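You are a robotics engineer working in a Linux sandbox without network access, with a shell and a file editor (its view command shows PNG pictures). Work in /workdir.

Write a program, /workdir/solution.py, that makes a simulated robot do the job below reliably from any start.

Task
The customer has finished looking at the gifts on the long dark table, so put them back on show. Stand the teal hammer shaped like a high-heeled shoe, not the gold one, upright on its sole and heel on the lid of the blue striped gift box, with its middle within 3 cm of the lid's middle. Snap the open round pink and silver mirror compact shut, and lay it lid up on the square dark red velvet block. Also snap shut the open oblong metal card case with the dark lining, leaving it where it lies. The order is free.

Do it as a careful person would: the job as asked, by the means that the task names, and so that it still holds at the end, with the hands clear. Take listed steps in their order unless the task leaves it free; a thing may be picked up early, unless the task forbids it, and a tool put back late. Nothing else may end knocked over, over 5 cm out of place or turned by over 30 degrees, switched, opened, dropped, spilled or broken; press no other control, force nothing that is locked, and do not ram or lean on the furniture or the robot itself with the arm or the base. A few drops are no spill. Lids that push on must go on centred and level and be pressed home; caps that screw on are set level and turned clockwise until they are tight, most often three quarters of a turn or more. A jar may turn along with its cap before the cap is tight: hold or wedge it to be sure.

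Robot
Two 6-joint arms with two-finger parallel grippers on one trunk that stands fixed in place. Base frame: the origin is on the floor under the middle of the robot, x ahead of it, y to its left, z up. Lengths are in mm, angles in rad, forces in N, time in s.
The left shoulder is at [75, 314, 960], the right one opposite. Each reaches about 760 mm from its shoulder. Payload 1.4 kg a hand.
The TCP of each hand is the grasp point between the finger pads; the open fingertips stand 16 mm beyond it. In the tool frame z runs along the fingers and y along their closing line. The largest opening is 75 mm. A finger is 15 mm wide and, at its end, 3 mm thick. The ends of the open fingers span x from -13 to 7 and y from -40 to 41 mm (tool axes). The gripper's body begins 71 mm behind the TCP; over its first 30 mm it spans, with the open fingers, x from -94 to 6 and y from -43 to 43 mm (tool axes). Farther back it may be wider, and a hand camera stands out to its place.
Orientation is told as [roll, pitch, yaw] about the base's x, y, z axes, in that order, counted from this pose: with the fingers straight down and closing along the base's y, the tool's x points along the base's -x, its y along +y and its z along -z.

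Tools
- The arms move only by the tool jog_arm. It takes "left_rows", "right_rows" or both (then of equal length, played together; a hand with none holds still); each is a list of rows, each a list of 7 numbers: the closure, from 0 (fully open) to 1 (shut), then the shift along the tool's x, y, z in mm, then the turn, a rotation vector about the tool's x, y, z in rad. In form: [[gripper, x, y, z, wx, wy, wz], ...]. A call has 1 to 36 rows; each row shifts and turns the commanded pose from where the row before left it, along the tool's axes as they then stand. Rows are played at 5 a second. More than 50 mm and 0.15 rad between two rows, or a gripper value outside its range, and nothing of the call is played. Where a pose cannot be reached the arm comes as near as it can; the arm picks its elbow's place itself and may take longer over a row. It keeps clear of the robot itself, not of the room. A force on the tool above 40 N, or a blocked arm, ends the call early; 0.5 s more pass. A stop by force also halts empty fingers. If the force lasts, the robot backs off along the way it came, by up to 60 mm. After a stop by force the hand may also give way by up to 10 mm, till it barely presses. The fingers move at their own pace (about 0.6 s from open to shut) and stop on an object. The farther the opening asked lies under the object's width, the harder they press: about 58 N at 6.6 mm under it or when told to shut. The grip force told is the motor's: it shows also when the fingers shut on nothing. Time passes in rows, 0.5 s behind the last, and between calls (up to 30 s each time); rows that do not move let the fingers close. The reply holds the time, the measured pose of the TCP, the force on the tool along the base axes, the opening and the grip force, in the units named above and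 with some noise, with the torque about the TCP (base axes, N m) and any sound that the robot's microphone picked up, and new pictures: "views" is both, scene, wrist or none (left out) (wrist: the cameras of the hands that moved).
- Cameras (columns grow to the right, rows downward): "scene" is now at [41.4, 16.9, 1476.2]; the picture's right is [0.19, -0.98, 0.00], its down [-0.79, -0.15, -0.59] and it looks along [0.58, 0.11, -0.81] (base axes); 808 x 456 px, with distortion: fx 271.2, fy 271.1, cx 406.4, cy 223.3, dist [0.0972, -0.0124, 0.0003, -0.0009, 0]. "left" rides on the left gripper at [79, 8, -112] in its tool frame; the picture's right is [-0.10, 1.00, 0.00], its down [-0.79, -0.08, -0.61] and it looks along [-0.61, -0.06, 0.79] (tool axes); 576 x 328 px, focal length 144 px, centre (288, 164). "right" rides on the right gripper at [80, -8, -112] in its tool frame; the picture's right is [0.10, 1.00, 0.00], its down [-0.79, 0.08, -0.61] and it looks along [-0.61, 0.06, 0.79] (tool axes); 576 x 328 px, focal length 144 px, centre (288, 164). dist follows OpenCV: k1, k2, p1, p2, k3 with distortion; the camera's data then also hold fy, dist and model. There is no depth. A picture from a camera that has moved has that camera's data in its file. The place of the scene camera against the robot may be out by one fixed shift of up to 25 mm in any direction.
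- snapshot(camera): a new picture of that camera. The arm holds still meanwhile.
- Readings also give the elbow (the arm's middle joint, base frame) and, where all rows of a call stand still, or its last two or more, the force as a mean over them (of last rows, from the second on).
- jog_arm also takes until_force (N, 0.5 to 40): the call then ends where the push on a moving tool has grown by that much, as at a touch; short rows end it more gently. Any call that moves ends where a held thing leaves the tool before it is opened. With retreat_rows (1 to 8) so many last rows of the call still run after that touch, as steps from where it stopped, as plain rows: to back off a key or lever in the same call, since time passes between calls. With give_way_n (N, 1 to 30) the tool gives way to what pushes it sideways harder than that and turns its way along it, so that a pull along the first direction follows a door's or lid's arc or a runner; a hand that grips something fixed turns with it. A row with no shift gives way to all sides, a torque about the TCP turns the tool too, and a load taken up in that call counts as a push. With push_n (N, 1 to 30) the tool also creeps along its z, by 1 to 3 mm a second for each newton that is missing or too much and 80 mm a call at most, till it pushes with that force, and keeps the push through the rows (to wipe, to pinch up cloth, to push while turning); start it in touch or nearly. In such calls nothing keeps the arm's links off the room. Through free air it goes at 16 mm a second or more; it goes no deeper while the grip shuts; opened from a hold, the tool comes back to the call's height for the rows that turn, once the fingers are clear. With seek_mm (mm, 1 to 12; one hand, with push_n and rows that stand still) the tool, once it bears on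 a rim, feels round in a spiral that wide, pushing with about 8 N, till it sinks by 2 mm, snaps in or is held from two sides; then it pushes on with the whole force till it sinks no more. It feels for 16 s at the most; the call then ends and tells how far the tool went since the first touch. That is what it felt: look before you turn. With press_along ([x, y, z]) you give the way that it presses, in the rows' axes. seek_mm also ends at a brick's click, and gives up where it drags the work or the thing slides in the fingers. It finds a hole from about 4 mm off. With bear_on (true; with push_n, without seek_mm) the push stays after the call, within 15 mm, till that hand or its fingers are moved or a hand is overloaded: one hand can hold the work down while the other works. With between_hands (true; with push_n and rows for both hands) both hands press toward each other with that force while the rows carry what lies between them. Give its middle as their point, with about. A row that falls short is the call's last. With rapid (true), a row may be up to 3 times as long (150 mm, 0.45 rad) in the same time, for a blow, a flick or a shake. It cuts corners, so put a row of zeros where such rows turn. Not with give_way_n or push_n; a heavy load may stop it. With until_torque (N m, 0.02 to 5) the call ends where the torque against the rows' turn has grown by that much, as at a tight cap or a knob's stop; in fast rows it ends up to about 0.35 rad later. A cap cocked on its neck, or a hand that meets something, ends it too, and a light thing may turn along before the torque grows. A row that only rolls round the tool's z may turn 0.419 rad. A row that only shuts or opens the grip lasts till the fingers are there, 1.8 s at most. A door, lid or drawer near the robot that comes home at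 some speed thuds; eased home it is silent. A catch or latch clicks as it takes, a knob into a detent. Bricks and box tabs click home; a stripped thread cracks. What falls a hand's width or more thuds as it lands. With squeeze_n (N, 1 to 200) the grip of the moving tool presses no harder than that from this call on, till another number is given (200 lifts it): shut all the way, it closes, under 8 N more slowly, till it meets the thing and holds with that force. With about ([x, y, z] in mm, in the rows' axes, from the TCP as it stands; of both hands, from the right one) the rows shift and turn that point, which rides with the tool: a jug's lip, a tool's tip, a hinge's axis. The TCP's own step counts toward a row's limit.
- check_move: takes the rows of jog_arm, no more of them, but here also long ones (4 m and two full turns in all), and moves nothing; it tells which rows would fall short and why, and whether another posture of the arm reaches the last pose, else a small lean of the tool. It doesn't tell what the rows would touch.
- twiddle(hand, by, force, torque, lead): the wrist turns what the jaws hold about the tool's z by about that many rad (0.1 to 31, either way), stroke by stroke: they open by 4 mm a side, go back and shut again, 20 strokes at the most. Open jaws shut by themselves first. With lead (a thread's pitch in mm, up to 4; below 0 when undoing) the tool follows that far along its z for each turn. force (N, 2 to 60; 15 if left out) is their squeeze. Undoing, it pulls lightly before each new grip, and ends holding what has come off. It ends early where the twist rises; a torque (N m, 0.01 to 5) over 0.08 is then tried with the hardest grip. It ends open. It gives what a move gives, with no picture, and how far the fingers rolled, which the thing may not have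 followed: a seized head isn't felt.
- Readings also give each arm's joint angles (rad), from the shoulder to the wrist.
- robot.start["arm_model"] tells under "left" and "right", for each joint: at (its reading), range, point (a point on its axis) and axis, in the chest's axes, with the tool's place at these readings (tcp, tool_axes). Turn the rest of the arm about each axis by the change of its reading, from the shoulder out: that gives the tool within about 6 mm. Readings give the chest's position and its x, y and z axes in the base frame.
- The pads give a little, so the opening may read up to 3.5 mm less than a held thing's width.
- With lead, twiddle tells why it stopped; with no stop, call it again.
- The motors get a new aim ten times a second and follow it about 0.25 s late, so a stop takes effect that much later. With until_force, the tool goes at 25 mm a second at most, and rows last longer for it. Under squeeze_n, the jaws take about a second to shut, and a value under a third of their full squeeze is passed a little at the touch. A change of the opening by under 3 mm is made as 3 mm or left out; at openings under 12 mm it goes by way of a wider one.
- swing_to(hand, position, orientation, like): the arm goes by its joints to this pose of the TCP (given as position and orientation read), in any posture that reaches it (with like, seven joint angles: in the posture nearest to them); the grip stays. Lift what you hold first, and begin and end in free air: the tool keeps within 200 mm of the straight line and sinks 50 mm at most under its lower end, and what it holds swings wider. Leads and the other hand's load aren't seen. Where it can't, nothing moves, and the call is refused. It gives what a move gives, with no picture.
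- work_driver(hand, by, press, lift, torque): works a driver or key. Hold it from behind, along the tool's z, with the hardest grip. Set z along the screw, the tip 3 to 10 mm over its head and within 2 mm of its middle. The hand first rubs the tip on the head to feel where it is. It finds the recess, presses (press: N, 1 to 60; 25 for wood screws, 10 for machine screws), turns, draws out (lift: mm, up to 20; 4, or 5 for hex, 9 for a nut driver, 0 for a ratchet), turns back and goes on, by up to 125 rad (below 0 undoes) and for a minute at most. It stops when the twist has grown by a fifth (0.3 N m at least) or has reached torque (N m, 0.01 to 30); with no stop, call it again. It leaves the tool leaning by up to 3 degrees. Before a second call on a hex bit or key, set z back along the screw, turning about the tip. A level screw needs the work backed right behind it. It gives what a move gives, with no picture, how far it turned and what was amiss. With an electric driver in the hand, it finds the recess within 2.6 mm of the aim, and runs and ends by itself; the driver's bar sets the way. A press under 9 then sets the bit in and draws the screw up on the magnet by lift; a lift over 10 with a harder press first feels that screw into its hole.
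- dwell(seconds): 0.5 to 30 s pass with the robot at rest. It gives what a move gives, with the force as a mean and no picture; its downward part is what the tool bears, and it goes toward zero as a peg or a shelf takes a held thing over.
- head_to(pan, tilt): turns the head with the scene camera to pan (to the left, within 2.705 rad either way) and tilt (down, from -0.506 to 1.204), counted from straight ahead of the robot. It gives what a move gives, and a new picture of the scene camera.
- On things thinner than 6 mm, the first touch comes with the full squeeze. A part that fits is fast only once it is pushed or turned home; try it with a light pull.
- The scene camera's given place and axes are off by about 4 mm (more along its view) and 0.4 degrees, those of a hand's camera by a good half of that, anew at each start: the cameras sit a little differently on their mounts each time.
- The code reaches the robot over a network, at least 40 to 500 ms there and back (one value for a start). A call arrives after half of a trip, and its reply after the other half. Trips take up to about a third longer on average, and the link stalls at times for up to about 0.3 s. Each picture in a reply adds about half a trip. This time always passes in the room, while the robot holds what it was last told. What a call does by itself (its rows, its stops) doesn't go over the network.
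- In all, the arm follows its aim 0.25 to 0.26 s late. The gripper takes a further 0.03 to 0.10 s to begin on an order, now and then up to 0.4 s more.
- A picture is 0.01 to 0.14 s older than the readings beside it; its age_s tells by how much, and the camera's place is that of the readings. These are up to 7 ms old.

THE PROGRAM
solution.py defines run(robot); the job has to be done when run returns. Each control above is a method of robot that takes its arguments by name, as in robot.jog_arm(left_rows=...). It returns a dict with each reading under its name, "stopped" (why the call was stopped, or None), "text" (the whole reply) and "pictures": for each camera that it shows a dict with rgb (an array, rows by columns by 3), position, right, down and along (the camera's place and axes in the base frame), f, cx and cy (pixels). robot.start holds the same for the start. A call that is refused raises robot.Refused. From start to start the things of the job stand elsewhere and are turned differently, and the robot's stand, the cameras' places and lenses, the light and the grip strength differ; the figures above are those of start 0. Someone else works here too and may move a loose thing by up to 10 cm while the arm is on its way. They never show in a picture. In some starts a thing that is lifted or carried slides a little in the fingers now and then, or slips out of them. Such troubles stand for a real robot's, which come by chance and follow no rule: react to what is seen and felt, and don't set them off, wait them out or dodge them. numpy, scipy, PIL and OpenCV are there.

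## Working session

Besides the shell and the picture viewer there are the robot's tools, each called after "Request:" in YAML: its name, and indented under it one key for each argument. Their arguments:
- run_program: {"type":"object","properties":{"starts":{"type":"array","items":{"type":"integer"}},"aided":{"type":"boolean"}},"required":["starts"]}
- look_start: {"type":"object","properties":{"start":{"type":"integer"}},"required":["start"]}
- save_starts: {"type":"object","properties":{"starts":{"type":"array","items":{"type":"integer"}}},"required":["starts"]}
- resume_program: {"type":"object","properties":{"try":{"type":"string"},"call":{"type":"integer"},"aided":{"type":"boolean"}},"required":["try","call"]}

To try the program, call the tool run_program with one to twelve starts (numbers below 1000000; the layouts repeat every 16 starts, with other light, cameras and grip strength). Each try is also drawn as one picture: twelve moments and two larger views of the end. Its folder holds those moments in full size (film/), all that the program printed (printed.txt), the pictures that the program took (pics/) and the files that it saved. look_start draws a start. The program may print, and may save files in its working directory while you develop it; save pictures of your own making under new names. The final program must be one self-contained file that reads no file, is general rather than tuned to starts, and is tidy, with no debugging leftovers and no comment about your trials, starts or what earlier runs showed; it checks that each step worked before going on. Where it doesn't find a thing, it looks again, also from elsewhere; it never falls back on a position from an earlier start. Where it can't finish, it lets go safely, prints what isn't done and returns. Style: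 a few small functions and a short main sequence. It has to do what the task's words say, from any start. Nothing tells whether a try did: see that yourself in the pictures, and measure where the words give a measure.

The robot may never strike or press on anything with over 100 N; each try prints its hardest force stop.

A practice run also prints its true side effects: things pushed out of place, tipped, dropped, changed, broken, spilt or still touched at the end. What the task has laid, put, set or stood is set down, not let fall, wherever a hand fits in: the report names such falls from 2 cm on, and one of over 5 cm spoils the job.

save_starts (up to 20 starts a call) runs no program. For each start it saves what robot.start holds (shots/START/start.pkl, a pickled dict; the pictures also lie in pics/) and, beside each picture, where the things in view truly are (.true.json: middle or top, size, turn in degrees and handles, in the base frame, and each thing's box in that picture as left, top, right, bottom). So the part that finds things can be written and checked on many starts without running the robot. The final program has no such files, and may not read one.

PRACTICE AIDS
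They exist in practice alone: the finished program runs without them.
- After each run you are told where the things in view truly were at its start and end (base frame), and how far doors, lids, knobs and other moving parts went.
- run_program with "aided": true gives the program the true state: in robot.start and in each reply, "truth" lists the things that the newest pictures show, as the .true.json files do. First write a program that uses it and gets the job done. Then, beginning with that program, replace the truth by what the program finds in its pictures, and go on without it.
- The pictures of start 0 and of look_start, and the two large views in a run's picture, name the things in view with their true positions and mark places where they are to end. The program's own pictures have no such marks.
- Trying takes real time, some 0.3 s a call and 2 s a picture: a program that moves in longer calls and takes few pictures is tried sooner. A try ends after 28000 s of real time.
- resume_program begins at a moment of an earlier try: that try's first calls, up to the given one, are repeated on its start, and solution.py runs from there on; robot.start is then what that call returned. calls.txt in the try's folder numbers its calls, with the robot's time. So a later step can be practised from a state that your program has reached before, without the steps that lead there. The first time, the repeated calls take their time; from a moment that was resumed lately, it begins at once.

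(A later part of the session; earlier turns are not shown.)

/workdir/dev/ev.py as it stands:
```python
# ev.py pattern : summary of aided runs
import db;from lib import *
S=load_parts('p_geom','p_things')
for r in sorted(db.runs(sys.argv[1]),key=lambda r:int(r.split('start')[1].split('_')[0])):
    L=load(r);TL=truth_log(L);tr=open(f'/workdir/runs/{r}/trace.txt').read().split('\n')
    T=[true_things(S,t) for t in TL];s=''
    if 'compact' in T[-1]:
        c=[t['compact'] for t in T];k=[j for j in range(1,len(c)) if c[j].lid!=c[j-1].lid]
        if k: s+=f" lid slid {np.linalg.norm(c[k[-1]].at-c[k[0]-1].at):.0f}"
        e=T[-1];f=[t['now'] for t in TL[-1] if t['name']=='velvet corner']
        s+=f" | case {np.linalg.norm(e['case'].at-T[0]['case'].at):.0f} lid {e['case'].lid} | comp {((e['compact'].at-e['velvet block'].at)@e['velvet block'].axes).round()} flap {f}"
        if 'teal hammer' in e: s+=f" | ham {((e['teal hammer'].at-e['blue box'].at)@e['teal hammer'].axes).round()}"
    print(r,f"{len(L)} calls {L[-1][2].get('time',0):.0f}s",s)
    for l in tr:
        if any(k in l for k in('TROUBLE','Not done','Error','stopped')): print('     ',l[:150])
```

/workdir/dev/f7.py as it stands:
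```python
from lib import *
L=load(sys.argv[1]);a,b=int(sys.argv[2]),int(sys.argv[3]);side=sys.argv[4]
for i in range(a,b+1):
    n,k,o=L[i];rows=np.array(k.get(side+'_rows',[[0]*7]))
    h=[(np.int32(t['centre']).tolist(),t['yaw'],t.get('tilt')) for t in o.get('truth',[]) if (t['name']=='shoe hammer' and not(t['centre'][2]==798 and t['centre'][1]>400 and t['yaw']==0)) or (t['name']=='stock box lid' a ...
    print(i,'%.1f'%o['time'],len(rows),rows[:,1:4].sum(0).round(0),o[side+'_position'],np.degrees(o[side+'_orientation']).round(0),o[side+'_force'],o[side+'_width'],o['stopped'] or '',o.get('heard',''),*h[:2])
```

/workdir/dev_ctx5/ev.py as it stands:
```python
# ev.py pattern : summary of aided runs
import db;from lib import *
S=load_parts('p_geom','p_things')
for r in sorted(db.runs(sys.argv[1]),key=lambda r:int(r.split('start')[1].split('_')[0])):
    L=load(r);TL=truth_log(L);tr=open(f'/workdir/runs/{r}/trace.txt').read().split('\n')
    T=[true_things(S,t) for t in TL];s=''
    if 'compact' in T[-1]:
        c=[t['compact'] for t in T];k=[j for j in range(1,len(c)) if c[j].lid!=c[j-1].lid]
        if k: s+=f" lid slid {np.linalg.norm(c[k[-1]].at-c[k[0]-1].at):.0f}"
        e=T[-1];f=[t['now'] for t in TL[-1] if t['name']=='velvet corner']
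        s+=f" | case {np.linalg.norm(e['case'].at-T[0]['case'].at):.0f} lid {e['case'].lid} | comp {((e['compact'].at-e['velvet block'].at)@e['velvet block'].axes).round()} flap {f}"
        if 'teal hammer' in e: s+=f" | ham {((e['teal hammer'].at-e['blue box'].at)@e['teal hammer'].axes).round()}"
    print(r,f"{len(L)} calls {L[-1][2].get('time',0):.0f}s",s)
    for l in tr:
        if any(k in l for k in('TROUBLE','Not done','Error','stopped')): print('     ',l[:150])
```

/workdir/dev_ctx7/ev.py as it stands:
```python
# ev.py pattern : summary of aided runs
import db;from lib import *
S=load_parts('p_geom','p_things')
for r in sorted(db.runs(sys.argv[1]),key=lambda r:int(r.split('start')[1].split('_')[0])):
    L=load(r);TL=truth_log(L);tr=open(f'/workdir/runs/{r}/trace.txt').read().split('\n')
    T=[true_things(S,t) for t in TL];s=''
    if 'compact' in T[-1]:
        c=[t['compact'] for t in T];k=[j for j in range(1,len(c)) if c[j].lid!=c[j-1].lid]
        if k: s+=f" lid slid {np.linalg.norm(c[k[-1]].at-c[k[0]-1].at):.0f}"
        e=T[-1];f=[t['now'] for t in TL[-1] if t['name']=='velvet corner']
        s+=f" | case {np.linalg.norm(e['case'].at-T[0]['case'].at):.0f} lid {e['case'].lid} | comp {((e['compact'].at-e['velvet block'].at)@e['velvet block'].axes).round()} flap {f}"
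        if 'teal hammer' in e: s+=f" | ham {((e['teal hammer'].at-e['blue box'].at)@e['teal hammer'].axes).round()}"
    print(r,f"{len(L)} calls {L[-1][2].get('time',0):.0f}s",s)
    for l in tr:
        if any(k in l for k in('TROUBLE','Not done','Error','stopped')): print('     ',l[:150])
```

Request:
run_program:
  starts: [400,401,402,403,404,405,406,407,408,409]
  aided: true

```text
start 400: the program ran to its end; ended at 653 s after 284 calls; force stops 0; side effects: none; picture: runs/036_start400/film.png
truly, at the start (base frame, mm): shoe hammer middle [522.0, 503.0, 798.0], turned 0.0 degrees; stock box lid middle [540.0, 202.0, 823.0], turned -90.0 degrees; pink mirror compact lid middle [453.0, -72.0, 793.0], turned to 100.1 degrees (shut 0.0, open 115.0); mirror compact middle [442.0, -105.0, 763.0], turned -19.0 degrees; velvet plinth middle [601.0, -16.0, 775.0], turned -152.0 degrees; teal card case lid middle [380.0, 245.0, 803.0], turned to 100.0 degrees (shut 0.0, open 115.0); shoe hammer middle [505.0, 572.0, 798.0], turned 0.0 degrees; card case middle [380.0, 202.0, 765.0], turned -90.0 degrees; order pad middle [420.0, 726.0, 766.0], turned -86.0 degrees; velvet corner middle [589.0, -58.0, 791.0], turned to 14.0 degrees (shut 0.0, open 26.0); stock box middle [540.0, 202.0, 794.0], turned -90.0 degrees
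truly, at the end (base frame, mm): shoe hammer middle [558.0, 201.0, 871.0], turned -45.0 degrees; stock box lid middle [541.0, 202.0, 823.0], turned -90.0 degrees; pink mirror compact lid middle [605.0, -8.0, 800.0], turned to -0.0 degrees (shut 0.0, open 115.0); mirror compact middle [605.0, -8.0, 793.0], turned -14.0 degrees; velvet plinth middle [601.0, -16.0, 775.0], turned -152.0 degrees; teal card case lid middle [380.0, 202.0, 773.0], turned to -0.0 degrees (shut 0.0, open 115.0); shoe hammer middle [505.0, 572.0, 798.0], turned 0.0 degrees; order pad middle [420.0, 726.0, 766.0], turned -86.0 degrees; stock box lid middle [500.0, -526.0, 815.0], turned -89.0 degrees; stock box middle [500.0, -526.0, 790.0], turned -89.0 degrees
truly, parts that move: pink mirror compact lid turns from 0 (shut) to 115 (open) degrees: 100.1 at the start, -0 to 100.1 on the way, -0 at the end; teal card case lid turns from 0 (shut) to 115 (open) degrees: 100 at the start, -0 to 100 on the way, -0 at the end; velvet corner turns from 0 (shut) to 26 (open) degrees: 14 at the start, 14 to 14 on the way, 14 at the end; brass tack slides from 0 (shut) to 9 (open) mm: 0 at the start, 0 to 0 on the way, 0 at the end

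start 401: the program ran to its end; ended at 625 s after 253 calls; force stops 0; side effects: none; picture: runs/036_start401/film.png
truly, at the start (base frame, mm): shoe hammer middle [414.0, 474.0, 798.0], turned 0.0 degrees; stock box lid middle [540.0, 183.0, 823.0], turned -90.0 degrees; pink mirror compact lid middle [438.0, -18.0, 793.0], turned to 100.1 degrees (shut 0.0, open 115.0); mirror compact middle [429.0, -52.0, 763.0], turned -14.0 degrees; velvet plinth middle [541.0, -115.0, 775.0], turned -160.0 degrees; teal card case lid middle [380.0, 226.0, 803.0], turned to 100.0 degrees (shut 0.0, open 115.0); card case middle [380.0, 183.0, 765.0], turned -90.0 degrees; velvet corner middle [523.0, -155.0, 791.0], turned to 14.0 degrees (shut 0.0, open 26.0); stock box middle [540.0, 183.0, 794.0], turned -90.0 degrees
truly, at the end (base frame, mm): shoe hammer middle [528.0, 187.0, 871.0], turned 48.0 degrees; stock box lid middle [540.0, 183.0, 823.0], turned -90.0 degrees; pink mirror compact lid middle [542.0, -110.0, 800.0], turned to -0.0 degrees (shut 0.0, open 115.0); mirror compact middle [542.0, -110.0, 793.0], turned -24.0 degrees; velvet plinth middle [541.0, -115.0, 775.0], turned -160.0 degrees; teal card case lid middle [380.0, 182.0, 773.0], turned to -0.0 degrees (shut 0.0, open 115.0); order pad middle [420.0, 726.0, 766.0], turned -86.0 degrees; shoe hammer middle [505.0, 553.0, 798.0], turned 0.0 degrees; stock box lid middle [500.0, -526.0, 815.0], turned -89.0 degrees; stock box middle [500.0, -526.0, 790.0], turned -89.0 degrees
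truly, parts that move: pink mirror compact lid turns from 0 (shut) to 115 (open) degrees: 100.1 at the start, -0 to 100.1 on the way, -0 at the end; teal card case lid turns from 0 (shut) to 115 (open) degrees: 100 at the start, -0 to 100 on the way, -0 at the end; velvet corner turns from 0 (shut) to 26 (open) degrees: 14 at the start, 14 to 14 on the way, 14 at the end; brass tack slides from 0 (shut) to 9 (open) mm: 0 at the start, 0 to 0 on the way, 0 at the end

start 402: the program ran to its end; ended at 600 s after 276 calls; force stops 0; side effects: none; picture: runs/036_start402/film.png
truly, at the start (base frame, mm): shoe hammer middle [572.0, 263.0, 798.0], turned 0.0 degrees; stock box lid middle [612.0, 80.0, 823.0], turned -90.0 degrees; pink mirror compact lid middle [396.0, -294.0, 793.0], turned to 100.1 degrees (shut 0.0, open 115.0); mirror compact middle [426.0, -276.0, 763.0], turned 120.0 degrees; velvet plinth middle [593.0, -186.0, 775.0], turned 154.0 degrees; teal card case lid middle [452.0, 123.0, 803.0], turned to 100.0 degrees (shut 0.0, open 115.0); shoe hammer middle [577.0, 450.0, 798.0], turned 0.0 degrees; velvet corner middle [552.0, -200.0, 791.0], turned to 14.0 degrees (shut 0.0, open 26.0); card case middle [452.0, 80.0, 765.0], turned -90.0 degrees; order pad middle [420.0, 726.0, 766.0], turned -86.0 degrees
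truly, at the end (base frame, mm): shoe hammer middle [615.0, 81.0, 871.0], turned 57.0 degrees; stock box lid middle [612.0, 80.0, 823.0], turned -90.0 degrees; pink mirror compact lid middle [600.0, -184.0, 800.0], turned to -0.0 degrees (shut 0.0, open 115.0); mirror compact middle [600.0, -184.0, 793.0], turned 129.0 degrees; velvet plinth middle [593.0, -186.0, 775.0], turned 154.0 degrees; teal card case lid middle [452.0, 80.0, 773.0], turned to -0.0 degrees (shut 0.0, open 115.0); order pad middle [420.0, 726.0, 766.0], turned -86.0 degrees; stock box lid middle [500.0, -526.0, 815.0], turned -89.0 degrees; stock box middle [500.0, -526.0, 790.0], turned -89.0 degrees
truly, parts that move: pink mirror compact lid turns from 0 (shut) to 115 (open) degrees: 100.1 at the start, -0 to 100.1 on the way, -0 at the end; teal card case lid turns from 0 (shut) to 115 (open) degrees: 100 at the start, -0 to 100 on the way, -0 at the end; velvet corner turns from 0 (shut) to 26 (open) degrees: 14 at the start, 14 to 14 on the way, 14 at the end; brass tack slides from 0 (shut) to 9 (open) mm: 0 at the start, 0 to 0 on the way, 0 at the end

start 403: the program ran to its end; ended at 524 s after 232 calls; force stops 0; side effects: none; picture: runs/036_start403/film.png
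truly, at the start (base frame, mm): shoe hammer middle [686.0, 121.0, 798.0], turned 0.0 degrees; stock box lid middle [640.0, -66.0, 823.0], turned -90.0 degrees; pink mirror compact lid middle [546.0, -389.0, 793.0], turned to 100.1 degrees (shut 0.0, open 115.0); mirror compact middle [513.0, -378.0, 763.0], turned -107.0 degrees; velvet plinth middle [714.0, -361.0, 775.0], turned 146.0 degrees; teal card case lid middle [480.0, -23.0, 803.0], turned to 100.0 degrees (shut 0.0, open 115.0); shoe hammer middle [605.0, 304.0, 798.0], turned 0.0 degrees; card case middle [480.0, -66.0, 765.0], turned -90.0 degrees; velvet corner middle [671.0, -369.0, 791.0], turned to 14.0 degrees (shut 0.0, open 26.0); stock box middle [640.0, -66.0, 794.0], turned -90.0 degrees; stock box lid middle [600.0, -526.0, 815.0], turned -89.0 degrees
truly, at the end (base frame, mm): shoe hammer middle [643.0, -65.0, 871.0], turned 55.0 degrees; stock box lid middle [640.0, -66.0, 823.0], turned -90.0 degrees; pink mirror compact lid middle [719.0, -358.0, 800.0], turned to -0.0 degrees (shut 0.0, open 115.0); velvet plinth middle [714.0, -361.0, 775.0], turned 146.0 degrees; teal card case lid middle [481.0, -68.0, 773.0], turned to -0.0 degrees (shut 0.0, open 115.0)
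truly, parts that move: pink mirror compact lid turns from 0 (shut) to 115 (open) degrees: 100.1 at the start, -0 to 100.1 on the way, -0 at the end; teal card case lid turns from 0 (shut) to 115 (open) degrees: 100 at the start, -0 to 100 on the way, -0 at the end; velvet corner turns from 0 (shut) to 26 (open) degrees: 14 at the start, 13.9 to 14 on the way, 13.9 at the end; brass tack slides from 0 (shut) to 9 (open) mm: 0 at the start, 0 to 0 on the way, 0 at the end

start 404: the program ran to its end; ended at 630 s after 260 calls; force stops 0; side effects: none; picture: runs/036_start404/film.png
truly, at the start (base frame, mm): shoe hammer middle [688.0, 261.0, 798.0], turned 0.0 degrees; stock box lid middle [660.0, 80.0, 823.0], turned -90.0 degrees; pink mirror compact lid middle [431.0, -142.0, 793.0], turned to 100.1 degrees (shut 0.0, open 115.0); mirror compact middle [421.0, -109.0, 763.0], turned -163.0 degrees; velvet plinth middle [639.0, -123.0, 775.0], turned 58.0 degrees; teal card case lid middle [500.0, 123.0, 803.0], turned to 100.0 degrees (shut 0.0, open 115.0); shoe hammer middle [625.0, 450.0, 798.0], turned 0.0 degrees; card case middle [500.0, 80.0, 765.0], turned -90.0 degrees; velvet corner middle [629.0, -81.0, 791.0], turned to 14.0 degrees (shut 0.0, open 26.0); order pad middle [470.0, 726.0, 766.0], turned -86.0 degrees
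truly, at the end (base frame, mm): shoe hammer middle [654.0, 78.0, 871.0], turned 65.0 degrees; stock box lid middle [660.0, 80.0, 823.0], turned -90.0 degrees; pink mirror compact lid middle [643.0, -129.0, 800.0], turned to -0.0 degrees (shut 0.0, open 115.0); mirror compact middle [643.0, -129.0, 793.0], turned -172.0 degrees; velvet plinth middle [639.0, -123.0, 775.0], turned 58.0 degrees; teal card case lid middle [499.0, 80.0, 773.0], turned to -0.0 degrees (shut 0.0, open 115.0); order pad middle [470.0, 726.0, 766.0], turned -86.0 degrees; stock box lid middle [550.0, -526.0, 815.0], turned -89.0 degrees
truly, parts that move: pink mirror compact lid turns from 0 (shut) to 115 (open) degrees: 100.1 at the start, -0 to 100.1 on the way, -0 at the end; teal card case lid turns from 0 (shut) to 115 (open) degrees: 100 at the start, -0 to 100 on the way, -0 at the end; velvet corner turns from 0 (shut) to 26 (open) degrees: 14 at the start, 14 to 14 on the way, 14 at the end; brass tack slides from 0 (shut) to 9 (open) mm: 0 at the start, 0 to 0 on the way, 0 at the end

start 405: the program ran to its end; ended at 1130 s after 248 calls; force stops 0; side effects: hammer shelf on the floor; hammer shelf was dropped, not set down; picture: runs/036_start405/film.png
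truly, at the start (base frame, mm): shoe hammer middle [586.0, 410.0, 798.0], turned 0.0 degrees; stock box lid middle [640.0, 162.0, 823.0], turned -90.0 degrees; pink mirror compact lid middle [490.0, -167.0, 793.0], turned to 100.1 degrees (shut 0.0, open 115.0); mirror compact middle [485.0, -201.0, 763.0], turned -9.0 degrees; velvet plinth middle [670.0, -131.0, 775.0], turned 95.0 degrees; teal card case lid middle [480.0, 205.0, 803.0], turned to 100.0 degrees (shut 0.0, open 115.0); shoe hammer middle [605.0, 532.0, 798.0], turned 0.0 degrees; card case middle [480.0, 162.0, 765.0], turned -90.0 degrees; order pad middle [520.0, 726.0, 766.0], turned -86.0 degrees; velvet corner middle [636.0, -103.0, 791.0], turned to 14.0 degrees (shut 0.0, open 26.0)
truly, at the end (base frame, mm): shoe hammer middle [314.0, 125.0, 38.0], turned 11.0 degrees; stock box lid middle [640.0, 162.0, 823.0], turned -90.0 degrees; pink mirror compact lid middle [678.0, -132.0, 800.0], turned to -0.0 degrees (shut 0.0, open 115.0); mirror compact middle [678.0, -131.0, 793.0], turned -26.0 degrees; velvet plinth middle [670.0, -131.0, 775.0], turned 95.0 degrees; teal card case lid middle [480.0, 161.0, 773.0], turned to -0.0 degrees (shut 0.0, open 115.0)
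truly, parts that move: pink mirror compact lid turns from 0 (shut) to 115 (open) degrees: 100.1 at the start, -0 to 100.1 on the way, -0 at the end; teal card case lid turns from 0 (shut) to 115 (open) degrees: 100 at the start, -0 to 100 on the way, -0 at the end; velvet corner turns from 0 (shut) to 26 (open) degrees: 14 at the start, 13.9 to 14 on the way, 13.9 at the end; brass tack slides from 0 (shut) to 9 (open) mm: 0 at the start, 0 to 0 on the way, 0 at the end

start 406: the program ran to its end; ended at 576 s after 251 calls; force stops 0; side effects: none; picture: runs/036_start406/film.png
truly, at the start (base frame, mm): shoe hammer middle [457.0, 230.0, 798.0], turned 0.0 degrees; stock box lid middle [627.0, 80.0, 823.0], turned -90.0 degrees; pink mirror compact lid middle [552.0, -77.0, 793.0], turned to 100.1 degrees (shut 0.0, open 115.0); mirror compact middle [527.0, -101.0, 763.0], turned -46.0 degrees; velvet plinth middle [648.0, -266.0, 775.0], turned -18.0 degrees; teal card case lid middle [467.0, 123.0, 803.0], turned to 100.0 degrees (shut 0.0, open 115.0); shoe hammer middle [592.0, 450.0, 798.0], turned 0.0 degrees; card case middle [467.0, 80.0, 765.0], turned -90.0 degrees; order pad middle [470.0, 726.0, 766.0], turned -86.0 degrees; stock box middle [627.0, 80.0, 794.0], turned -90.0 degrees; velvet corner middle [687.0, -247.0, 791.0], turned to 14.0 degrees (shut 0.0, open 26.0)
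truly, at the end (base frame, mm): shoe hammer middle [640.0, 80.0, 871.0], turned 61.0 degrees; stock box lid middle [627.0, 80.0, 823.0], turned -90.0 degrees; pink mirror compact lid middle [642.0, -273.0, 800.0], turned to -0.0 degrees (shut 0.0, open 115.0); mirror compact middle [642.0, -273.0, 793.0], turned -65.0 degrees; velvet plinth middle [648.0, -266.0, 775.0], turned -18.0 degrees; teal card case lid middle [468.0, 79.0, 773.0], turned to -0.0 degrees (shut 0.0, open 115.0); order pad middle [470.0, 726.0, 766.0], turned -86.0 degrees; stock box lid middle [550.0, -526.0, 815.0], turned -89.0 degrees
truly, parts that move: pink mirror compact lid turns from 0 (shut) to 115 (open) degrees: 100.1 at the start, -0 to 100.1 on the way, -0 at the end; teal card case lid turns from 0 (shut) to 115 (open) degrees: 100 at the start, -0 to 100 on the way, -0 at the end; velvet corner turns from 0 (shut) to 26 (open) degrees: 14 at the start, 14 to 14 on the way, 14 at the end; brass tack slides from 0 (shut) to 9 (open) mm: 0 at the start, 0 to 0 on the way, 0 at the end

start 407: the program ran to its end; ended at 1153 s after 529 calls; force stops 0; side effects: none; picture: runs/036_start407/film.png
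truly, at the start (base frame, mm): shoe hammer middle [594.0, 478.0, 798.0], turned 0.0 degrees; stock box lid middle [590.0, 202.0, 823.0], turned -90.0 degrees; pink mirror compact lid middle [465.0, -21.0, 793.0], turned to 100.1 degrees (shut 0.0, open 115.0); mirror compact middle [434.0, -4.0, 763.0], turned -119.0 degrees; velvet plinth middle [684.0, -126.0, 775.0], turned -169.0 degrees; teal card case lid middle [430.0, 245.0, 803.0], turned to 100.0 degrees (shut 0.0, open 115.0); card case middle [430.0, 202.0, 765.0], turned -90.0 degrees; shoe hammer middle [555.0, 572.0, 798.0], turned 0.0 degrees; order pad middle [470.0, 776.0, 766.0], turned -86.0 degrees; stock box middle [590.0, 202.0, 794.0], turned -90.0 degrees
truly, at the end (base frame, mm): shoe hammer middle [598.0, 205.0, 871.0], turned 107.0 degrees; stock box lid middle [590.0, 202.0, 823.0], turned -90.0 degrees; pink mirror compact lid middle [688.0, -120.0, 800.0], turned to -0.0 degrees (shut 0.0, open 115.0); velvet plinth middle [684.0, -126.0, 775.0], turned -169.0 degrees; teal card case lid middle [430.0, 201.0, 773.0], turned to -0.0 degrees (shut 0.0, open 115.0); shoe hammer middle [555.0, 572.0, 798.0], turned 0.0 degrees; order pad middle [470.0, 776.0, 766.0], turned -86.0 degrees
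truly, parts that move: pink mirror compact lid turns from 0 (shut) to 115 (open) degrees: 100.1 at the start, -0 to 100.1 on the way, -0 at the end; teal card case lid turns from 0 (shut) to 115 (open) degrees: 100 at the start, -0 to 100 on the way, -0 at the end; velvet corner turns from 0 (shut) to 26 (open) degrees: 14 at the start, 14 to 14 on the way, 14 at the end; brass tack slides from 0 (shut) to 9 (open) mm: 0 at the start, 0 to 0 on the way, 0 at the end

start 408: the program ran to its end; ended at 1174 s after 283 calls; force stops 0; side effects: hammer shelf tipped; picture: runs/036_start408/film.png
truly, at the start (base frame, mm): shoe hammer middle [435.0, 381.0, 798.0], turned 0.0 degrees; stock box lid middle [540.0, 220.0, 823.0], turned -90.0 degrees; pink mirror compact lid middle [443.0, -171.0, 793.0], turned to 100.1 degrees (shut 0.0, open 115.0); mirror compact middle [436.0, -137.0, 763.0], turned -168.0 degrees; velvet plinth middle [409.0, 28.0, 775.0], turned -63.0 degrees; teal card case lid middle [380.0, 263.0, 803.0], turned to 100.0 degrees (shut 0.0, open 115.0); velvet corner middle [450.0, 14.0, 791.0], turned to 14.0 degrees (shut 0.0, open 26.0); shoe hammer middle [505.0, 590.0, 798.0], turned 0.0 degrees; card case middle [380.0, 220.0, 765.0], turned -90.0 degrees; order pad middle [420.0, 776.0, 766.0], turned -86.0 degrees
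truly, at the end (base frame, mm): shoe hammer middle [648.0, 322.0, 771.0], turned 89.0 degrees; stock box lid middle [540.0, 220.0, 823.0], turned -90.0 degrees; pink mirror compact lid middle [403.0, 36.0, 800.0], turned to -0.0 degrees (shut 0.0, open 115.0); velvet plinth middle [409.0, 28.0, 775.0], turned -63.0 degrees; teal card case lid middle [380.0, 219.0, 773.0], turned to -0.0 degrees (shut 0.0, open 115.0); shoe hammer middle [505.0, 590.0, 798.0], turned 0.0 degrees; stock box lid middle [500.0, -476.0, 815.0], turned -89.0 degrees; order pad middle [420.0, 776.0, 766.0], turned -86.0 degrees; stock box middle [500.0, -476.0, 790.0], turned -89.0 degrees
truly, parts that move: pink mirror compact lid turns from 0 (shut) to 115 (open) degrees: 100.1 at the start, -0 to 100.1 on the way, -0 at the end; teal card case lid turns from 0 (shut) to 115 (open) degrees: 100 at the start, -0 to 100 on the way, -0 at the end; velvet corner turns from 0 (shut) to 26 (open) degrees: 14 at the start, 13.9 to 14 on the way, 13.9 at the end; brass tack slides from 0 (shut) to 9 (open) mm: 0 at the start, 0 to 0 on the way, 0 at the end

start 409: the program ran to its end; ended at 779 s after 325 calls; force stops 0; side effects: case bench was pushed out of place; picture: runs/036_start409/film.png
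truly, at the start (base frame, mm): shoe hammer middle [497.0, 245.0, 798.0], turned 0.0 degrees; stock box lid middle [590.0, 47.0, 823.0], turned -90.0 degrees; pink mirror compact lid middle [433.0, -102.0, 793.0], turned to 100.1 degrees (shut 0.0, open 115.0); mirror compact middle [419.0, -134.0, 763.0], turned -24.0 degrees; velvet plinth middle [569.0, -179.0, 775.0], turned 51.0 degrees; teal card case lid middle [430.0, 90.0, 803.0], turned to 100.0 degrees (shut 0.0, open 115.0); shoe hammer middle [555.0, 417.0, 798.0], turned 0.0 degrees; card case middle [430.0, 47.0, 765.0], turned -90.0 degrees; velvet corner middle [565.0, -136.0, 791.0], turned to 14.0 degrees (shut 0.0, open 26.0); stock box middle [590.0, 47.0, 794.0], turned -90.0 degrees; order pad middle [470.0, 776.0, 766.0], turned -86.0 degrees; stock box lid middle [550.0, -476.0, 815.0], turned -89.0 degrees
truly, at the end (base frame, mm): shoe hammer middle [594.0, 45.0, 871.0], turned 63.0 degrees; stock box lid middle [591.0, 46.0, 823.0], turned -90.0 degrees; pink mirror compact lid middle [571.0, -192.0, 800.0], turned to -0.0 degrees (shut 0.0, open 115.0); mirror compact middle [571.0, -191.0, 793.0], turned -7.0 degrees; velvet plinth middle [568.0, -178.0, 775.0], turned 51.0 degrees; teal card case lid middle [420.0, -1.0, 773.0], turned to -0.0 degrees (shut 0.0, open 115.0); order pad middle [470.0, 776.0, 766.0], turned -86.0 degrees
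truly, parts that move: pink mirror compact lid turns from 0 (shut) to 115 (open) degrees: 100.1 at the start, -0 to 100.1 on the way, -0 at the end; teal card case lid turns from 0 (shut) to 115 (open) degrees: 100 at the start, -0 to 100 on the way, -0 at the end; velvet corner turns from 0 (shut) to 26 (open) degrees: 14 at the start, 13.9 to 14 on the way, 13.9 at the end; brass tack slides from 0 (shut) to 9 (open) mm: 0 at the start, 0 to 0 on the way, 0 at the end
```

```bash
cd /workdir/dev; python3 ev.py '036*'; for s in 405 408; do echo == $s; awk '/tipped/{f=1} f' ../runs/036_start$s/trace.txt | cut -c1-150 | head -70; done
```

```text
036_start400 285 calls 653s  lid slid 12 | case 0 lid 0 | comp [-7. -5. 30.] flap [14.0] | ham [13. 11. 73.]
      201 TROUBLE the box isn't where it was
036_start401 254 calls 625s  lid slid 10 | case 1 lid 0 | comp [-3. -4. 30.] flap [14.0] | ham [-5. 12. 73.]
      161 TROUBLE it is out of reach
036_start402 277 calls 600s  lid slid 3 | case 0 lid 0 | comp [-5. -5. 30.] flap [14.0] | ham [ 2. -2. 73.]
      188 TROUBLE it is out of reach
036_start403 233 calls 524s  lid slid 4 | case 2 lid 0 | comp [-2. -5. 30.] flap [13.9] | ham [ 3. -2. 73.]
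036_start404 261 calls 630s  lid slid 3 | case 1 lid 0 | comp [-3. -7. 30.] flap [14.0] | ham [-4.  5. 73.]
      164 TROUBLE it is out of reach
036_start405 249 calls 1130s  lid slid 20 | case 1 lid 0 | comp [-1. -8. 30.] flap [13.9] | ham [-327.   26. -760.]
      221 TROUBLE the hammer can't be made out
      227 TROUBLE there is no sign of the hammer
      230 TROUBLE there is no sign of the hammer
      233 TROUBLE there is no sign of the hammer
      236 TROUBLE there is no sign of the hammer
      239 TROUBLE there is no sign of the hammer
      242 TROUBLE there is no sign of the hammer
      245 TROUBLE there is no sign of the hammer
      248 TROUBLE there is no sign of the hammer
      248 Not done: standing the hammer on the gift box.
036_start406 252 calls 576s  lid slid 1 | case 1 lid 0 | comp [-4. -9. 30.] flap [14.0] | ham [  6. -11.  73.]
      160 TROUBLE it is out of reach
036_start407 530 calls 1153s  lid slid 1 | case 1 lid 0 | comp [-6. -4. 30.] flap [14.0] | ham [ 1. -9. 73.]
      147   ! stopped in row 2 (left hand): the held thing left the tool; the commanded pose is now the measured one
      147 TROUBLE it slipped out of the fingers
      287 TROUBLE it is out of reach
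      360 TROUBLE the hand can't get there
      405   ! stopped in row 9 (left hand): the held thing left the tool; the commanded pose is now the measured one
      405 TROUBLE it slipped out of the fingers
      452 TROUBLE the arm can't get there
036_start408 284 calls 1174s  lid slid 2 | case 1 lid 0 | comp [-10.  -2.  30.] flap [13.9] | ham [ 104. -106.  -51.]
      159 TROUBLE it is out of reach
      260 TROUBLE the hammer can't be made out
      265 TROUBLE there is no sign of the hammer
      268 TROUBLE there is no sign of the hammer
      271 TROUBLE there is no sign of the hammer
      274 TROUBLE there is no sign of the hammer
      277 TROUBLE there is no sign of the hammer
      280 TROUBLE there is no sign of the hammer
      283 TROUBLE there is no sign of the hammer
      283 Not done: standing the hammer on the gift box.
036_start409 326 calls 778s  lid slid 11 | case 49 lid 0 | comp [ -8. -11.  30.] flap [13.9] | ham [ 0. -3. 73.]
      219 TROUBLE the hammer can't be made out
      226 TROUBLE it is out of reach
== 405
148 tipped -1
154 spot box blue box (641 168 760) yaw -90 lid 0 fit 0.78 shown 0.98 rise 7.0
157 spot hammer teal hammer (542 420 760) yaw 39 lid 0 fit 0.67 shown 0.92 rise 10.4
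160 spot hammer teal hammer (541 417 760) yaw 40 lid 0 fit 0.64 shown 1.00 rise 3.8
164 spot hammer teal hammer (542 414 760) yaw 39 lid 0 fit 0.65 shown 1.00 rise 3.8
164 plan [523. 402. 774.] h-5 t47 [631. 185. 873.] h-136 t-30
169 check hammer [-1.7  5.6 -8.4]
172 check hammer [  0.5   5.8 -10.3]
180 touch 1.6 [2.7 0.4 1.8] w 43.8
182 picked 6.7
185 plan [551. 404. 785.] h-5 t47
193 spot box blue box (651 163 760) yaw -90 lid 0 fit 0.22 shown 0.22 rise 3.8
202 touch -9.4 [  3.7  -0.6 -10. ] w 6.7
208   ! thud
212 spot hammer teal hammer (497 259 760) yaw 135 lid 0 fit 0.00 shown 0.00 rise 3.8
215 spot hammer teal hammer (495 253 760) yaw 135 lid 0 fit 0.00 shown 0.00 rise 3.8
218 spot hammer teal hammer (580 292 760) yaw 60 lid 0 fit 0.01 shown 0.02 rise 3.8
221 spot hammer teal hammer (493 247 760) yaw 135 lid 0 fit 0.01 shown 0.01 rise 3.8
221 TROUBLE the hammer can't be made out
221 Setback with the hammer: the hammer can't be made out.
227 TROUBLE there is no sign of the hammer
227 Setback with the hammer: there is no sign of the hammer.
230 TROUBLE there is no sign of the hammer
230 Setback with the hammer: there is no sign of the hammer.
233 TROUBLE there is no sign of the hammer
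233 Setback with the hammer: there is no sign of the hammer.
236 TROUBLE there is no sign of the hammer
236 Setback with the hammer: there is no sign of the hammer.
239 TROUBLE there is no sign of the hammer
239 Setback with the hammer: there is no sign of the hammer.
242 TROUBLE there is no sign of the hammer
242 Setback with the hammer: there is no sign of the hammer.
245 TROUBLE there is no sign of the hammer
245 Setback with the hammer: there is no sign of the hammer.
248 TROUBLE there is no sign of the hammer
248 Setback with the hammer: there is no sign of the hammer.
248 Not done: standing the hammer on the gift box.
== 408
147 tipped 1
153 spot box blue box (548 216 760) yaw -90 lid 0 fit 0.86 shown 0.96 rise -2.8
156 spot hammer teal hammer (445 387 760) yaw -17 lid 0 fit 0.65 shown 1.00 rise 1.2
159 spot hammer teal hammer (447 385 760) yaw -17 lid 0 fit 0.67 shown 1.00 rise 3.4
159 TROUBLE it is out of reach
162 spot hammer teal hammer (447 384 760) yaw -17 lid 0 fit 0.66 shown 1.00 rise 2.5
162 plan [509. 394. 777.] h-17 t6
162 plan [430. 392. 779.] h-152 t-27 [541. 203. 868.] h-30 t40
167 check hammer [ 0.6 -2.5  1.1]
169 check hammer [-1.6 -3.5  1.3]
176 touch 2.1 [ 0.4 -0.4  2.8] w 44.0
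178 picked 20.9
193 touch 3.0 [-0.2 -0.1  3.7] w 20.7
201 spot hammer teal hammer (447 387 760) yaw 29 lid 0 fit 0.70 shown 0.95 rise 2.5
201 plan [429. 379. 778.] h-106 t-32 [556. 203. 869.] h30 t38
207 check hammer [ -1.6 -10.2  -0.9]
213 check hammer [ 2.2 -9.3 -0.6]
220 touch 27.0 [ 5.7  0.9 28. ] w 43.8
222 picked 8.8
227 plan [441. 372. 824.] h-106 t-32
233 spot box blue box (538 209 760) yaw -90 lid 0 fit 0.82 shown 0.83 rise -13.8
241 touch 7.8 [-3.6  3.5  8. ] w 7.9
246   ! row 5 (row 5: joint 4 at its end (1 is at the shoulder); short by 15.0 mm and 0.017 rad)
250 spot hammer teal hammer (688 311 760) yaw -47 lid 0 fit 0.02 shown 0.65 rise -13.8
253 spot hammer teal hammer (403 232 760) yaw -93 lid 0 fit 0.00 shown 0.00 rise -13.8
256 spot hammer teal hammer (635 383 760) yaw -75 lid 0 fit 0.07 shown 0.50 rise -13.8
260 spot hammer teal hammer (685 309 760) yaw -47 lid 0 fit 0.04 shown 1.00 rise -13.8
260 TROUBLE the hammer can't be made out
260 Setback with the hammer: the hammer can't be made out.
265 TROUBLE there is no sign of the hammer
265 Setback with the hammer: there is no sign of the hammer.
268 TROUBLE there is no sign of the hammer
268 Setback with the hammer: there is no sign of the hammer.
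271 TROUBLE there is no sign of the hammer
271 Setback with the hammer: there is no sign of the hammer.
274 TROUBLE there is no sign of the hammer
274 Setback with the hammer: there is no sign of the hammer.
277 TROUBLE there is no sign of the hammer
277 Setback with the hammer: there is no sign of the hammer.
280 TROUBLE there is no sign of the hammer
280 Setback with the hammer: there is no sign of the hammer.
283 TROUBLE there is no sign of the hammer
283 Setback with the hammer: there is no sign of the hammer.
283 Not done: standing the hammer on the gift box.
```

```bash
cd /workdir/dev; python3 f7.py 036_start405 176 210 left | cut -c1-220; echo; python3 f7.py 036_start408 210 248 left | cut -c1-220
```

```text
176 460.1 2 [ 3. -0.  3.] [527.9, 408.0, 764.0] [  7. -44. -10.] [-1.8, -0.1, 3.0] 43.8   ([543, 421, 782], 40.0, 86) ([640, 162, 823], -90.0, 0)
177 461.5 2 [ 5. -1.  1.] [526.1, 407.6, 761.6] [  7. -43. -10.] [0.2, 0.9, 2.5] 43.8   ([543, 421, 782], 40.0, 86) ([640, 162, 823], -90.0, 0)
178 462.9 2 [ 3. -0.  3.] [526.2, 407.6, 761.5] [  7. -43. -10.] [-2.2, 0.9, 6.1] 43.8   ([543, 421, 782], 40.0, 86) ([640, 162, 823], -90.0, 0)
179 464.2 2 [ 3. -0.  3.] [526.3, 407.6, 761.3] [  7. -43. -10.] [-5.0, 0.7, 9.2] 43.8   ([543, 421, 782], 40.0, 86) ([640, 162, 823], -90.0, 0)
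180 465.5 2 [-5.  1. -9.] [526.0, 407.8, 761.5] [  7. -43. -10.] [1.2, 0.1, 0.3] 43.8   ([543, 421, 782], 40.0, 86) ([640, 162, 823], -90.0, 0)
181 466.9 2 [-1.  0. -1.] [526.0, 407.6, 761.5] [  7. -43. -10.] [0.3, 0.1, -0.2] 43.8   ([543, 421, 782], 40.0, 86) ([640, 162, 823], -90.0, 0)
182 468.6 2 [0. 0. 0.] [523.4, 404.2, 759.6] [  6. -42. -10.] [-0.9, -0.4, 0.4] 6.7   ([544, 421, 781], 37.0, 90) ([640, 162, 823], -90.0, 0)
183 470.2 3 [-15.   2. -16.] [510.8, 403.3, 765.0] [  5. -39.  -9.] [2.1, 0.0, -5.1] 6.7   ([532, 421, 784], 38.0, 88) ([640, 162, 823], -90.0, 0)
184 471.7 3 [-16.   3.  -4.] [513.9, 404.9, 773.2] [  6. -40. -10.] [0.7, 0.1, -5.5] 6.7   ([534, 423, 792], 38.0, 88) ([640, 162, 823], -90.0, 0)
185 473.1 2 [-9.  1. -0.] [519.0, 404.4, 780.2] [  7. -41. -10.] [3.3, 0.6, -4.1] 6.7   ([538, 423, 800], 38.0, 88) ([640, 162, 823], -90.0, 0)
186 475.2 5 [-34.   4.  29.] [566.2, 405.4, 792.1] [  7. -44. -11.] [-6.6, -1.1, -1.1] 6.7   ([585, 423, 814], 37.0, 90) ([640, 162, 823], -90.0, 0)
187 476.6 2 [ 7. -2.  4.] [564.9, 403.2, 784.6] [  7. -43. -11.] [-2.5, -0.5, -1.8] 6.7   ([584, 421, 806], 37.0, 89) ([640, 162, 823], -90.0, 0)
188 480.7 10 [-88.  12. -95.] [558.4, 401.8, 900.8] [  6. -41. -10.] [0.3, -0.5, -5.1] 6.7   ([578, 419, 920], 37.0, 89) ([640, 162, 823], -90.0, 0)
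189 482.1 2 [-11.   2.  -5.] [562.7, 402.4, 912.2] [  7. -42. -10.] [-1.7, 0.5, -4.8] 6.7   ([582, 420, 932], 37.0, 89) ([640, 162, 823], -90.0, 0)
190 490.3 36 [-143.  -55.   24.] [619.3, 254.7, 925.8] [ 51.   9. -88.] [-1.3, 0.4, 0.0] 6.7   ([631, 235, 945], -31.0, 23) ([640, 162, 823], -90.0, 0)
191 494.0 14 [-65.  20. -12.] [618.6, 186.0, 923.5] [  49.   32. -104.] [1.1, 0.0, -1.0] 6.7   ([622, 163, 935], -46.0, 3) ([640, 162, 823], -90.0, 0)
192 495.6 3 [-11.  -9.   2.] [615.2, 181.5, 913.4] [  49.   31. -104.] [0.5, -0.4, 0.0] 6.7   ([619, 158, 924], -45.0, 3) ([640, 162, 823], -90.0, 0)
193 496.7 1 [0. 0. 0.] [615.2, 181.5, 913.3] [  49.   31. -104.] [0.4, 0.1, -1.5] 6.7   ([619, 158, 924], -45.0, 3) ([640, 162, 823], -90.0, 0)
194 501.5 8 [-13.  -6.  38.] [635.0, 180.4, 875.8] [  48.   31. -103.] [-5.1, 1.9, -1.4] 6.7   ([639, 155, 886], -45.0, 4) ([640, 162, 823], -90.0, 0)
195 502.9 2 [-2. -0.  5.] [639.5, 179.1, 874.2] [  49.   31. -103.] [-3.7, 1.8, -0.6] 6.7   ([643, 154, 885], -45.0, 3) ([640, 162, 823], -90.0, 0)
196 504.3 2 [-1. -3.  3.] [641.0, 179.4, 869.6] [  49.   31. -103.] [-2.9, 0.6, -1.3] 6.7   ([645, 154, 881], -44.0, 3) ([640, 162, 823], -90.0, 0)
197 505.6 2 [-2. -3.  2.] [641.4, 179.2, 867.6] [  49.   31. -103.] [-3.1, 0.1, -0.6] 6.7   ([645, 154, 879], -44.0, 3) ([640, 162, 823], -90.0, 0)
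198 507.0 2 [-2. -3.  2.] [642.9, 179.4, 865.9] [  49.   31. -102.] [-0.5, -1.0, -1.0] 6.7   ([647, 154, 877], -45.0, 3) ([640, 162, 823], -90.0, 0)
199 508.4 2 [-2. -3.  2.] [643.1, 179.5, 862.3] [  50.   31. -102.] [-4.7, 2.0, 0.3] 6.7   ([647, 154, 874], -45.0, 2) ([640, 162, 823], -90.0, 0)
200 509.8 2 [-2. -3.  2.] [644.2, 178.8, 860.4] [  50.   30. -102.] [-1.0, 0.1, 0.3] 6.7   ([648, 153, 873], -45.0, 2) ([640, 162, 823], -90.0, 0)
201 511.1 2 [-2. -3.  2.] [645.0, 178.4, 859.6] [  51.   30. -102.] [-1.5, 0.5, 0.5] 6.7   ([649, 153, 872], -45.0, 2) ([640, 162, 823], -90.0, 0)
202 512.5 2 [ 5.  3. -8.] [643.9, 179.3, 859.0] [  51.   30. -101.] [0.7, -0.7, -2.7] 6.7   ([648, 154, 872], -44.0, 2) ([640, 162, 823], -90.0, 0)
203 513.8 2 [0. 0. 0.] [644.3, 179.2, 862.2] [  52.   31. -101.] [4.9, -3.0, -3.2] 12.8   ([648, 153, 872], -43.0, 2) ([640, 162, 823], -90.0, 0)
204 515.3 2 [0. 0. 0.] [644.4, 178.9, 862.7] [  52.   31. -101.] [1.9, -0.7, -3.1] 33.9   ([643, 157, 871], -48.0, 0) ([640, 162, 823], -90.0, 0)
205 519.9 18 [ -2.  -6. -80.] [573.0, 169.4, 891.0] [  50.   30. -103.] [5.5, -1.6, -6.4] 34.2   ([601, 153, 874], -40.0, 7) ([640, 162, 823], -90.0, 0)
206 521.4 3 [ 3.  6. -3.] [571.0, 169.4, 894.7] [  51.   31. -102.] [3.8, -1.2, -4.4] 34.2   ([599, 153, 876], -41.0, 6) ([640, 162, 823], -90.0, 0)
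207 523.8 7 [ 25.  30. -59.] [545.5, 162.9, 976.6] [ 55.  31. -99.] [1.3, 0.3, -1.7] 33.9   ([380, 217, 643], 33.0, 85) ([640, 162, 823], -90.0, 0)
208 525.5 2 [0. 0. 0.] [544.6, 163.7, 977.9] [ 55.  31. -99.] [0.7, 0.4, -2.3] 74.9  thud ([314, 125, 38], 11.0, 0) ([640, 162, 823], -90.0, 0)
209 533.8 36 [20.  5. 47.] [583.0, 191.0, 964.8] [ 31. -30. -52.] [-10.0, 2.0, -3.0] 74.9   ([314, 125, 38], 11.0, 0) ([640, 162, 823], -90.0, 0)
210 538.2 17 [ 3.  0. -2.] [581.4, 193.1, 965.3] [  0. -36. -12.] [-7.0, 1.3, -1.8] 74.9   ([314, 125, 38], 11.0, 0) ([640, 162, 823], -90.0, 0)

210 478.0 2 [-5. -0.  3.] [425.1, 366.8, 803.5] [   9.   37. -103.] [-4.4, -0.2, 10.7] 44.0   ([449, 386, 782], 28.0, 86) ([540, 220, 823], -90.0, 0)
211 479.1 2 [-5. -0.  2.] [425.3, 366.9, 803.2] [   9.   37. -103.] [-3.7, -1.0, 10.2] 44.0   ([449, 386, 782], 28.0, 86) ([540, 220, 823], -90.0, 0)
212 480.1 2 [-5. -0.  2.] [425.7, 366.2, 802.9] [   9.   37. -103.] [-5.0, 0.1, 12.9] 44.0   ([449, 386, 782], 28.0, 86) ([540, 220, 823], -90.0, 0)
213 481.1 1 [0. 0. 0.] [425.7, 366.2, 802.9] [   9.   37. -103.] [-4.9, 0.9, 12.8] 44.0   ([449, 386, 782], 28.0, 86) ([540, 220, 823], -90.0, 0)
214 482.9 4 [-5.  2. 16.] [436.9, 370.4, 802.6] [  10.   38. -102.] [-7.7, -2.5, 20.6] 44.0   ([460, 390, 782], 29.0, 86) ([540, 220, 823], -90.0, 0)
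215 484.0 2 [-3. -4.  2.] [436.9, 370.2, 802.5] [  10.   38. -102.] [-4.7, -1.4, 19.1] 43.8   ([461, 390, 782], 29.0, 86) ([540, 220, 823], -90.0, 0)
216 485.1 2 [-2. -1.  3.] [437.0, 370.3, 802.2] [  10.   38. -102.] [-6.8, -1.7, 22.1] 44.0   ([461, 390, 782], 29.0, 86) ([540, 220, 823], -90.0, 0)
217 486.2 2 [-2. -1.  3.] [437.2, 370.4, 802.1] [  10.   38. -102.] [-8.6, -3.1, 25.6] 44.0   ([461, 390, 782], 29.0, 86) ([540, 220, 823], -90.0, 0)
218 487.3 2 [-2. -1.  3.] [437.3, 370.1, 802.3] [  10.   39. -102.] [-8.2, -4.6, 27.5] 44.0   ([461, 390, 782], 29.0, 86) ([540, 220, 823], -90.0, 0)
219 488.4 2 [-3. -1.  3.] [437.1, 370.1, 802.4] [  10.   40. -102.] [-10.4, -5.2, 30.6] 44.0   ([461, 390, 782], 29.0, 86) ([540, 220, 823], -90.0, 0)
220 489.7 3 [ 10.  -2. -15.] [436.8, 370.8, 803.4] [  11.   38. -101.] [-2.3, -4.2, 17.8] 43.8   ([461, 391, 782], 29.0, 86) ([540, 220, 823], -90.0, 0)
221 490.8 2 [ 1.  0. -2.] [437.9, 372.0, 801.2] [  10.   34. -102.] [-4.5, -2.5, 15.3] 43.8   ([461, 391, 782], 29.0, 86) ([540, 220, 823], -90.0, 0)
222 492.1 2 [0. 0. 0.] [440.6, 371.6, 799.5] [  11.   34. -102.] [-1.0, -1.3, 13.9] 8.8   ([460, 394, 782], 36.0, 86) ([540, 220, 823], -90.0, 0)
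223 493.3 3 [ 12.   3. -18.] [439.8, 368.3, 800.8] [   9.   32. -103.] [1.0, 0.6, 2.0] 8.4   ([460, 392, 782], 35.0, 86) ([540, 220, 823], -90.0, 0)
224 494.6 3 [ 11.   2. -12.] [434.1, 367.7, 802.5] [   7.   32. -105.] [2.6, -0.6, -2.6] 8.4   ([453, 390, 782], 34.0, 88) ([540, 220, 823], -90.0, 0)
225 495.9 3 [10.  5. -9.] [429.1, 367.2, 804.1] [   5.   32. -105.] [3.0, 0.0, -5.1] 8.4   ([447, 389, 782], 34.0, 89) ([540, 220, 823], -90.0, 0)
226 497.2 3 [11.  8. -7.] [429.9, 366.4, 807.5] [   6.   32. -105.] [-0.1, 1.0, -4.7] 8.1   ([448, 388, 786], 34.0, 89) ([540, 220, 823], -90.0, 0)
227 498.5 3 [10.  7. -5.] [436.0, 368.8, 817.7] [   8.   34. -104.] [-0.6, 0.5, -6.5] 8.1   ([455, 390, 796], 34.0, 89) ([540, 220, 823], -90.0, 0)
228 499.7 2 [ 5.  4. -0.] [440.5, 371.3, 822.9] [   9.   36. -103.] [-0.9, 0.2, -4.2] 8.1   ([460, 393, 802], 34.0, 89) ([540, 220, 823], -90.0, 0)
229 502.9 8 [ 58.  13. -80.] [439.3, 369.1, 919.8] [   9.   36. -103.] [0.2, 1.8, -4.3] 8.1   ([459, 391, 898], 34.0, 90) ([540, 220, 823], -90.0, 0)
230 510.8 36 [-90.  45. -38.] [513.3, 275.9, 928.6] [ 60.   3. -37.] [-5.3, 3.9, -3.5] 8.1   ([523, 314, 917], 100.0, 41) ([540, 220, 823], -90.0, 0)
231 516.1 23 [-68. -42. -45.] [550.2, 191.0, 927.6] [ 68. -39. -24.] [-1.9, 0.9, -1.4] 8.1   ([556, 230, 911], 121.0, 5) ([540, 220, 823], -90.0, 0)
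232 517.4 3 [ 15. -14.  -1.] [543.8, 188.2, 908.0] [ 67. -38. -23.] [-4.9, 6.8, -2.4] 8.1   ([547, 227, 891], 124.0, 8) ([540, 220, 823], -90.0, 0)
233 518.3 1 [0. 0. 0.] [543.8, 188.1, 908.1] [ 67. -38. -23.] [-3.9, 4.3, -3.1] 7.9   ([547, 227, 891], 124.0, 8) ([540, 220, 823], -90.0, 0)
234 521.5 4 [ 9. -6. 12.] [547.4, 191.9, 895.1] [ 67. -39. -24.] [1.3, -2.0, -1.5] 7.9   ([552, 228, 878], 123.0, 7) ([540, 220, 823], -90.0, 0)
235 522.5 2 [ 4. -1.  3.] [546.6, 194.5, 893.2] [ 67. -39. -23.] [0.4, -0.8, -2.3] 7.9   ([551, 231, 876], 123.0, 7) ([540, 220, 823], -90.0, 0)
236 523.6 2 [ 3. -2.  2.] [546.5, 194.8, 893.0] [ 68. -39. -23.] [2.2, -2.8, -1.3] 7.9   ([550, 231, 876], 123.0, 7) ([540, 220, 823], -90.0, 0)
237 524.7 2 [ 3. -3.  1.] [546.3, 196.6, 891.9] [ 68. -39. -24.] [-6.0, 7.0, -0.3] 7.9   ([550, 233, 876], 123.0, 6) ([540, 220, 823], -90.0, 0)
238 525.8 2 [ 3. -3.  1.] [546.1, 196.9, 891.7] [ 68. -39. -24.] [-2.5, 2.2, 0.3] 7.9   ([550, 233, 876], 124.0, 6) ([540, 220, 823], -90.0, 0)
239 526.9 2 [ 3. -3.  1.] [546.2, 197.1, 891.3] [ 69. -39. -24.] [-0.8, -1.5, 1.2] 7.9   ([550, 234, 876], 124.0, 6) ([540, 220, 823], -90.0, 0)
240 528.0 2 [ 3. -3.  1.] [546.1, 197.9, 890.5] [ 69. -39. -24.] [-1.7, -1.1, 0.7] 7.9   ([550, 235, 875], 124.0, 5) ([540, 220, 823], -90.0, 0)
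241 529.3 3 [-11.  11.  -5.] [542.3, 199.9, 890.7] [ 69. -38. -24.] [-2.9, 2.4, -3.3] 7.9   ([545, 237, 874], 124.0, 6) ([540, 220, 823], -90.0, 0)
242 530.6 2 [0. 0. 0.] [544.5, 198.9, 894.0] [ 69. -39. -23.] [-2.3, 3.1, -1.0] 14.3   ([548, 239, 875], 117.0, 20) ([540, 220, 823], -90.0, 0)
243 531.8 2 [0. 0. 0.] [544.5, 199.0, 894.3] [ 69. -39. -23.] [-1.4, 1.0, -0.2] 35.2   ([647, 322, 772], 88.0, 161) ([540, 220, 823], -90.0, 0)
244 536.1 18 [ -3.   3. -80.] [502.6, 140.4, 927.6] [ 69. -40. -22.] [-2.6, 6.9, -0.3] 35.2   ([648, 322, 771], 89.0, 162) ([540, 220, 823], -90.0, 0)
245 537.4 3 [ 5. -4. -1.] [500.4, 138.6, 913.3] [ 70. -39. -25.] [3.1, -7.1, -0.5] 35.2   ([648, 322, 771], 89.0, 162) ([540, 220, 823], -90.0, 0)
246 539.1 7 [-36.  41. -47.] [487.1, 123.8, 964.3] [ 70. -39. -25.] [3.9, -8.1, 0.8] 35.2   ([648, 322, 771], 89.0, 162) ([540, 220, 823], -90.0, 0)
247 540.4 2 [0. 0. 0.] [486.2, 124.5, 966.8] [ 70. -39. -25.] [-1.8, 3.7, -0.7] 75.0   ([648, 322, 771], 89.0, 162) ([540, 220, 823], -90.0, 0)
248 548.2 35 [-16.  80.  63.] [518.9, 225.3, 969.5] [  4. -21. -11.] [3.7, -1.9, 1.3] 75.0   ([648, 322, 771], 89.0, 162) ([540, 220, 823], -90.0, 0)
```

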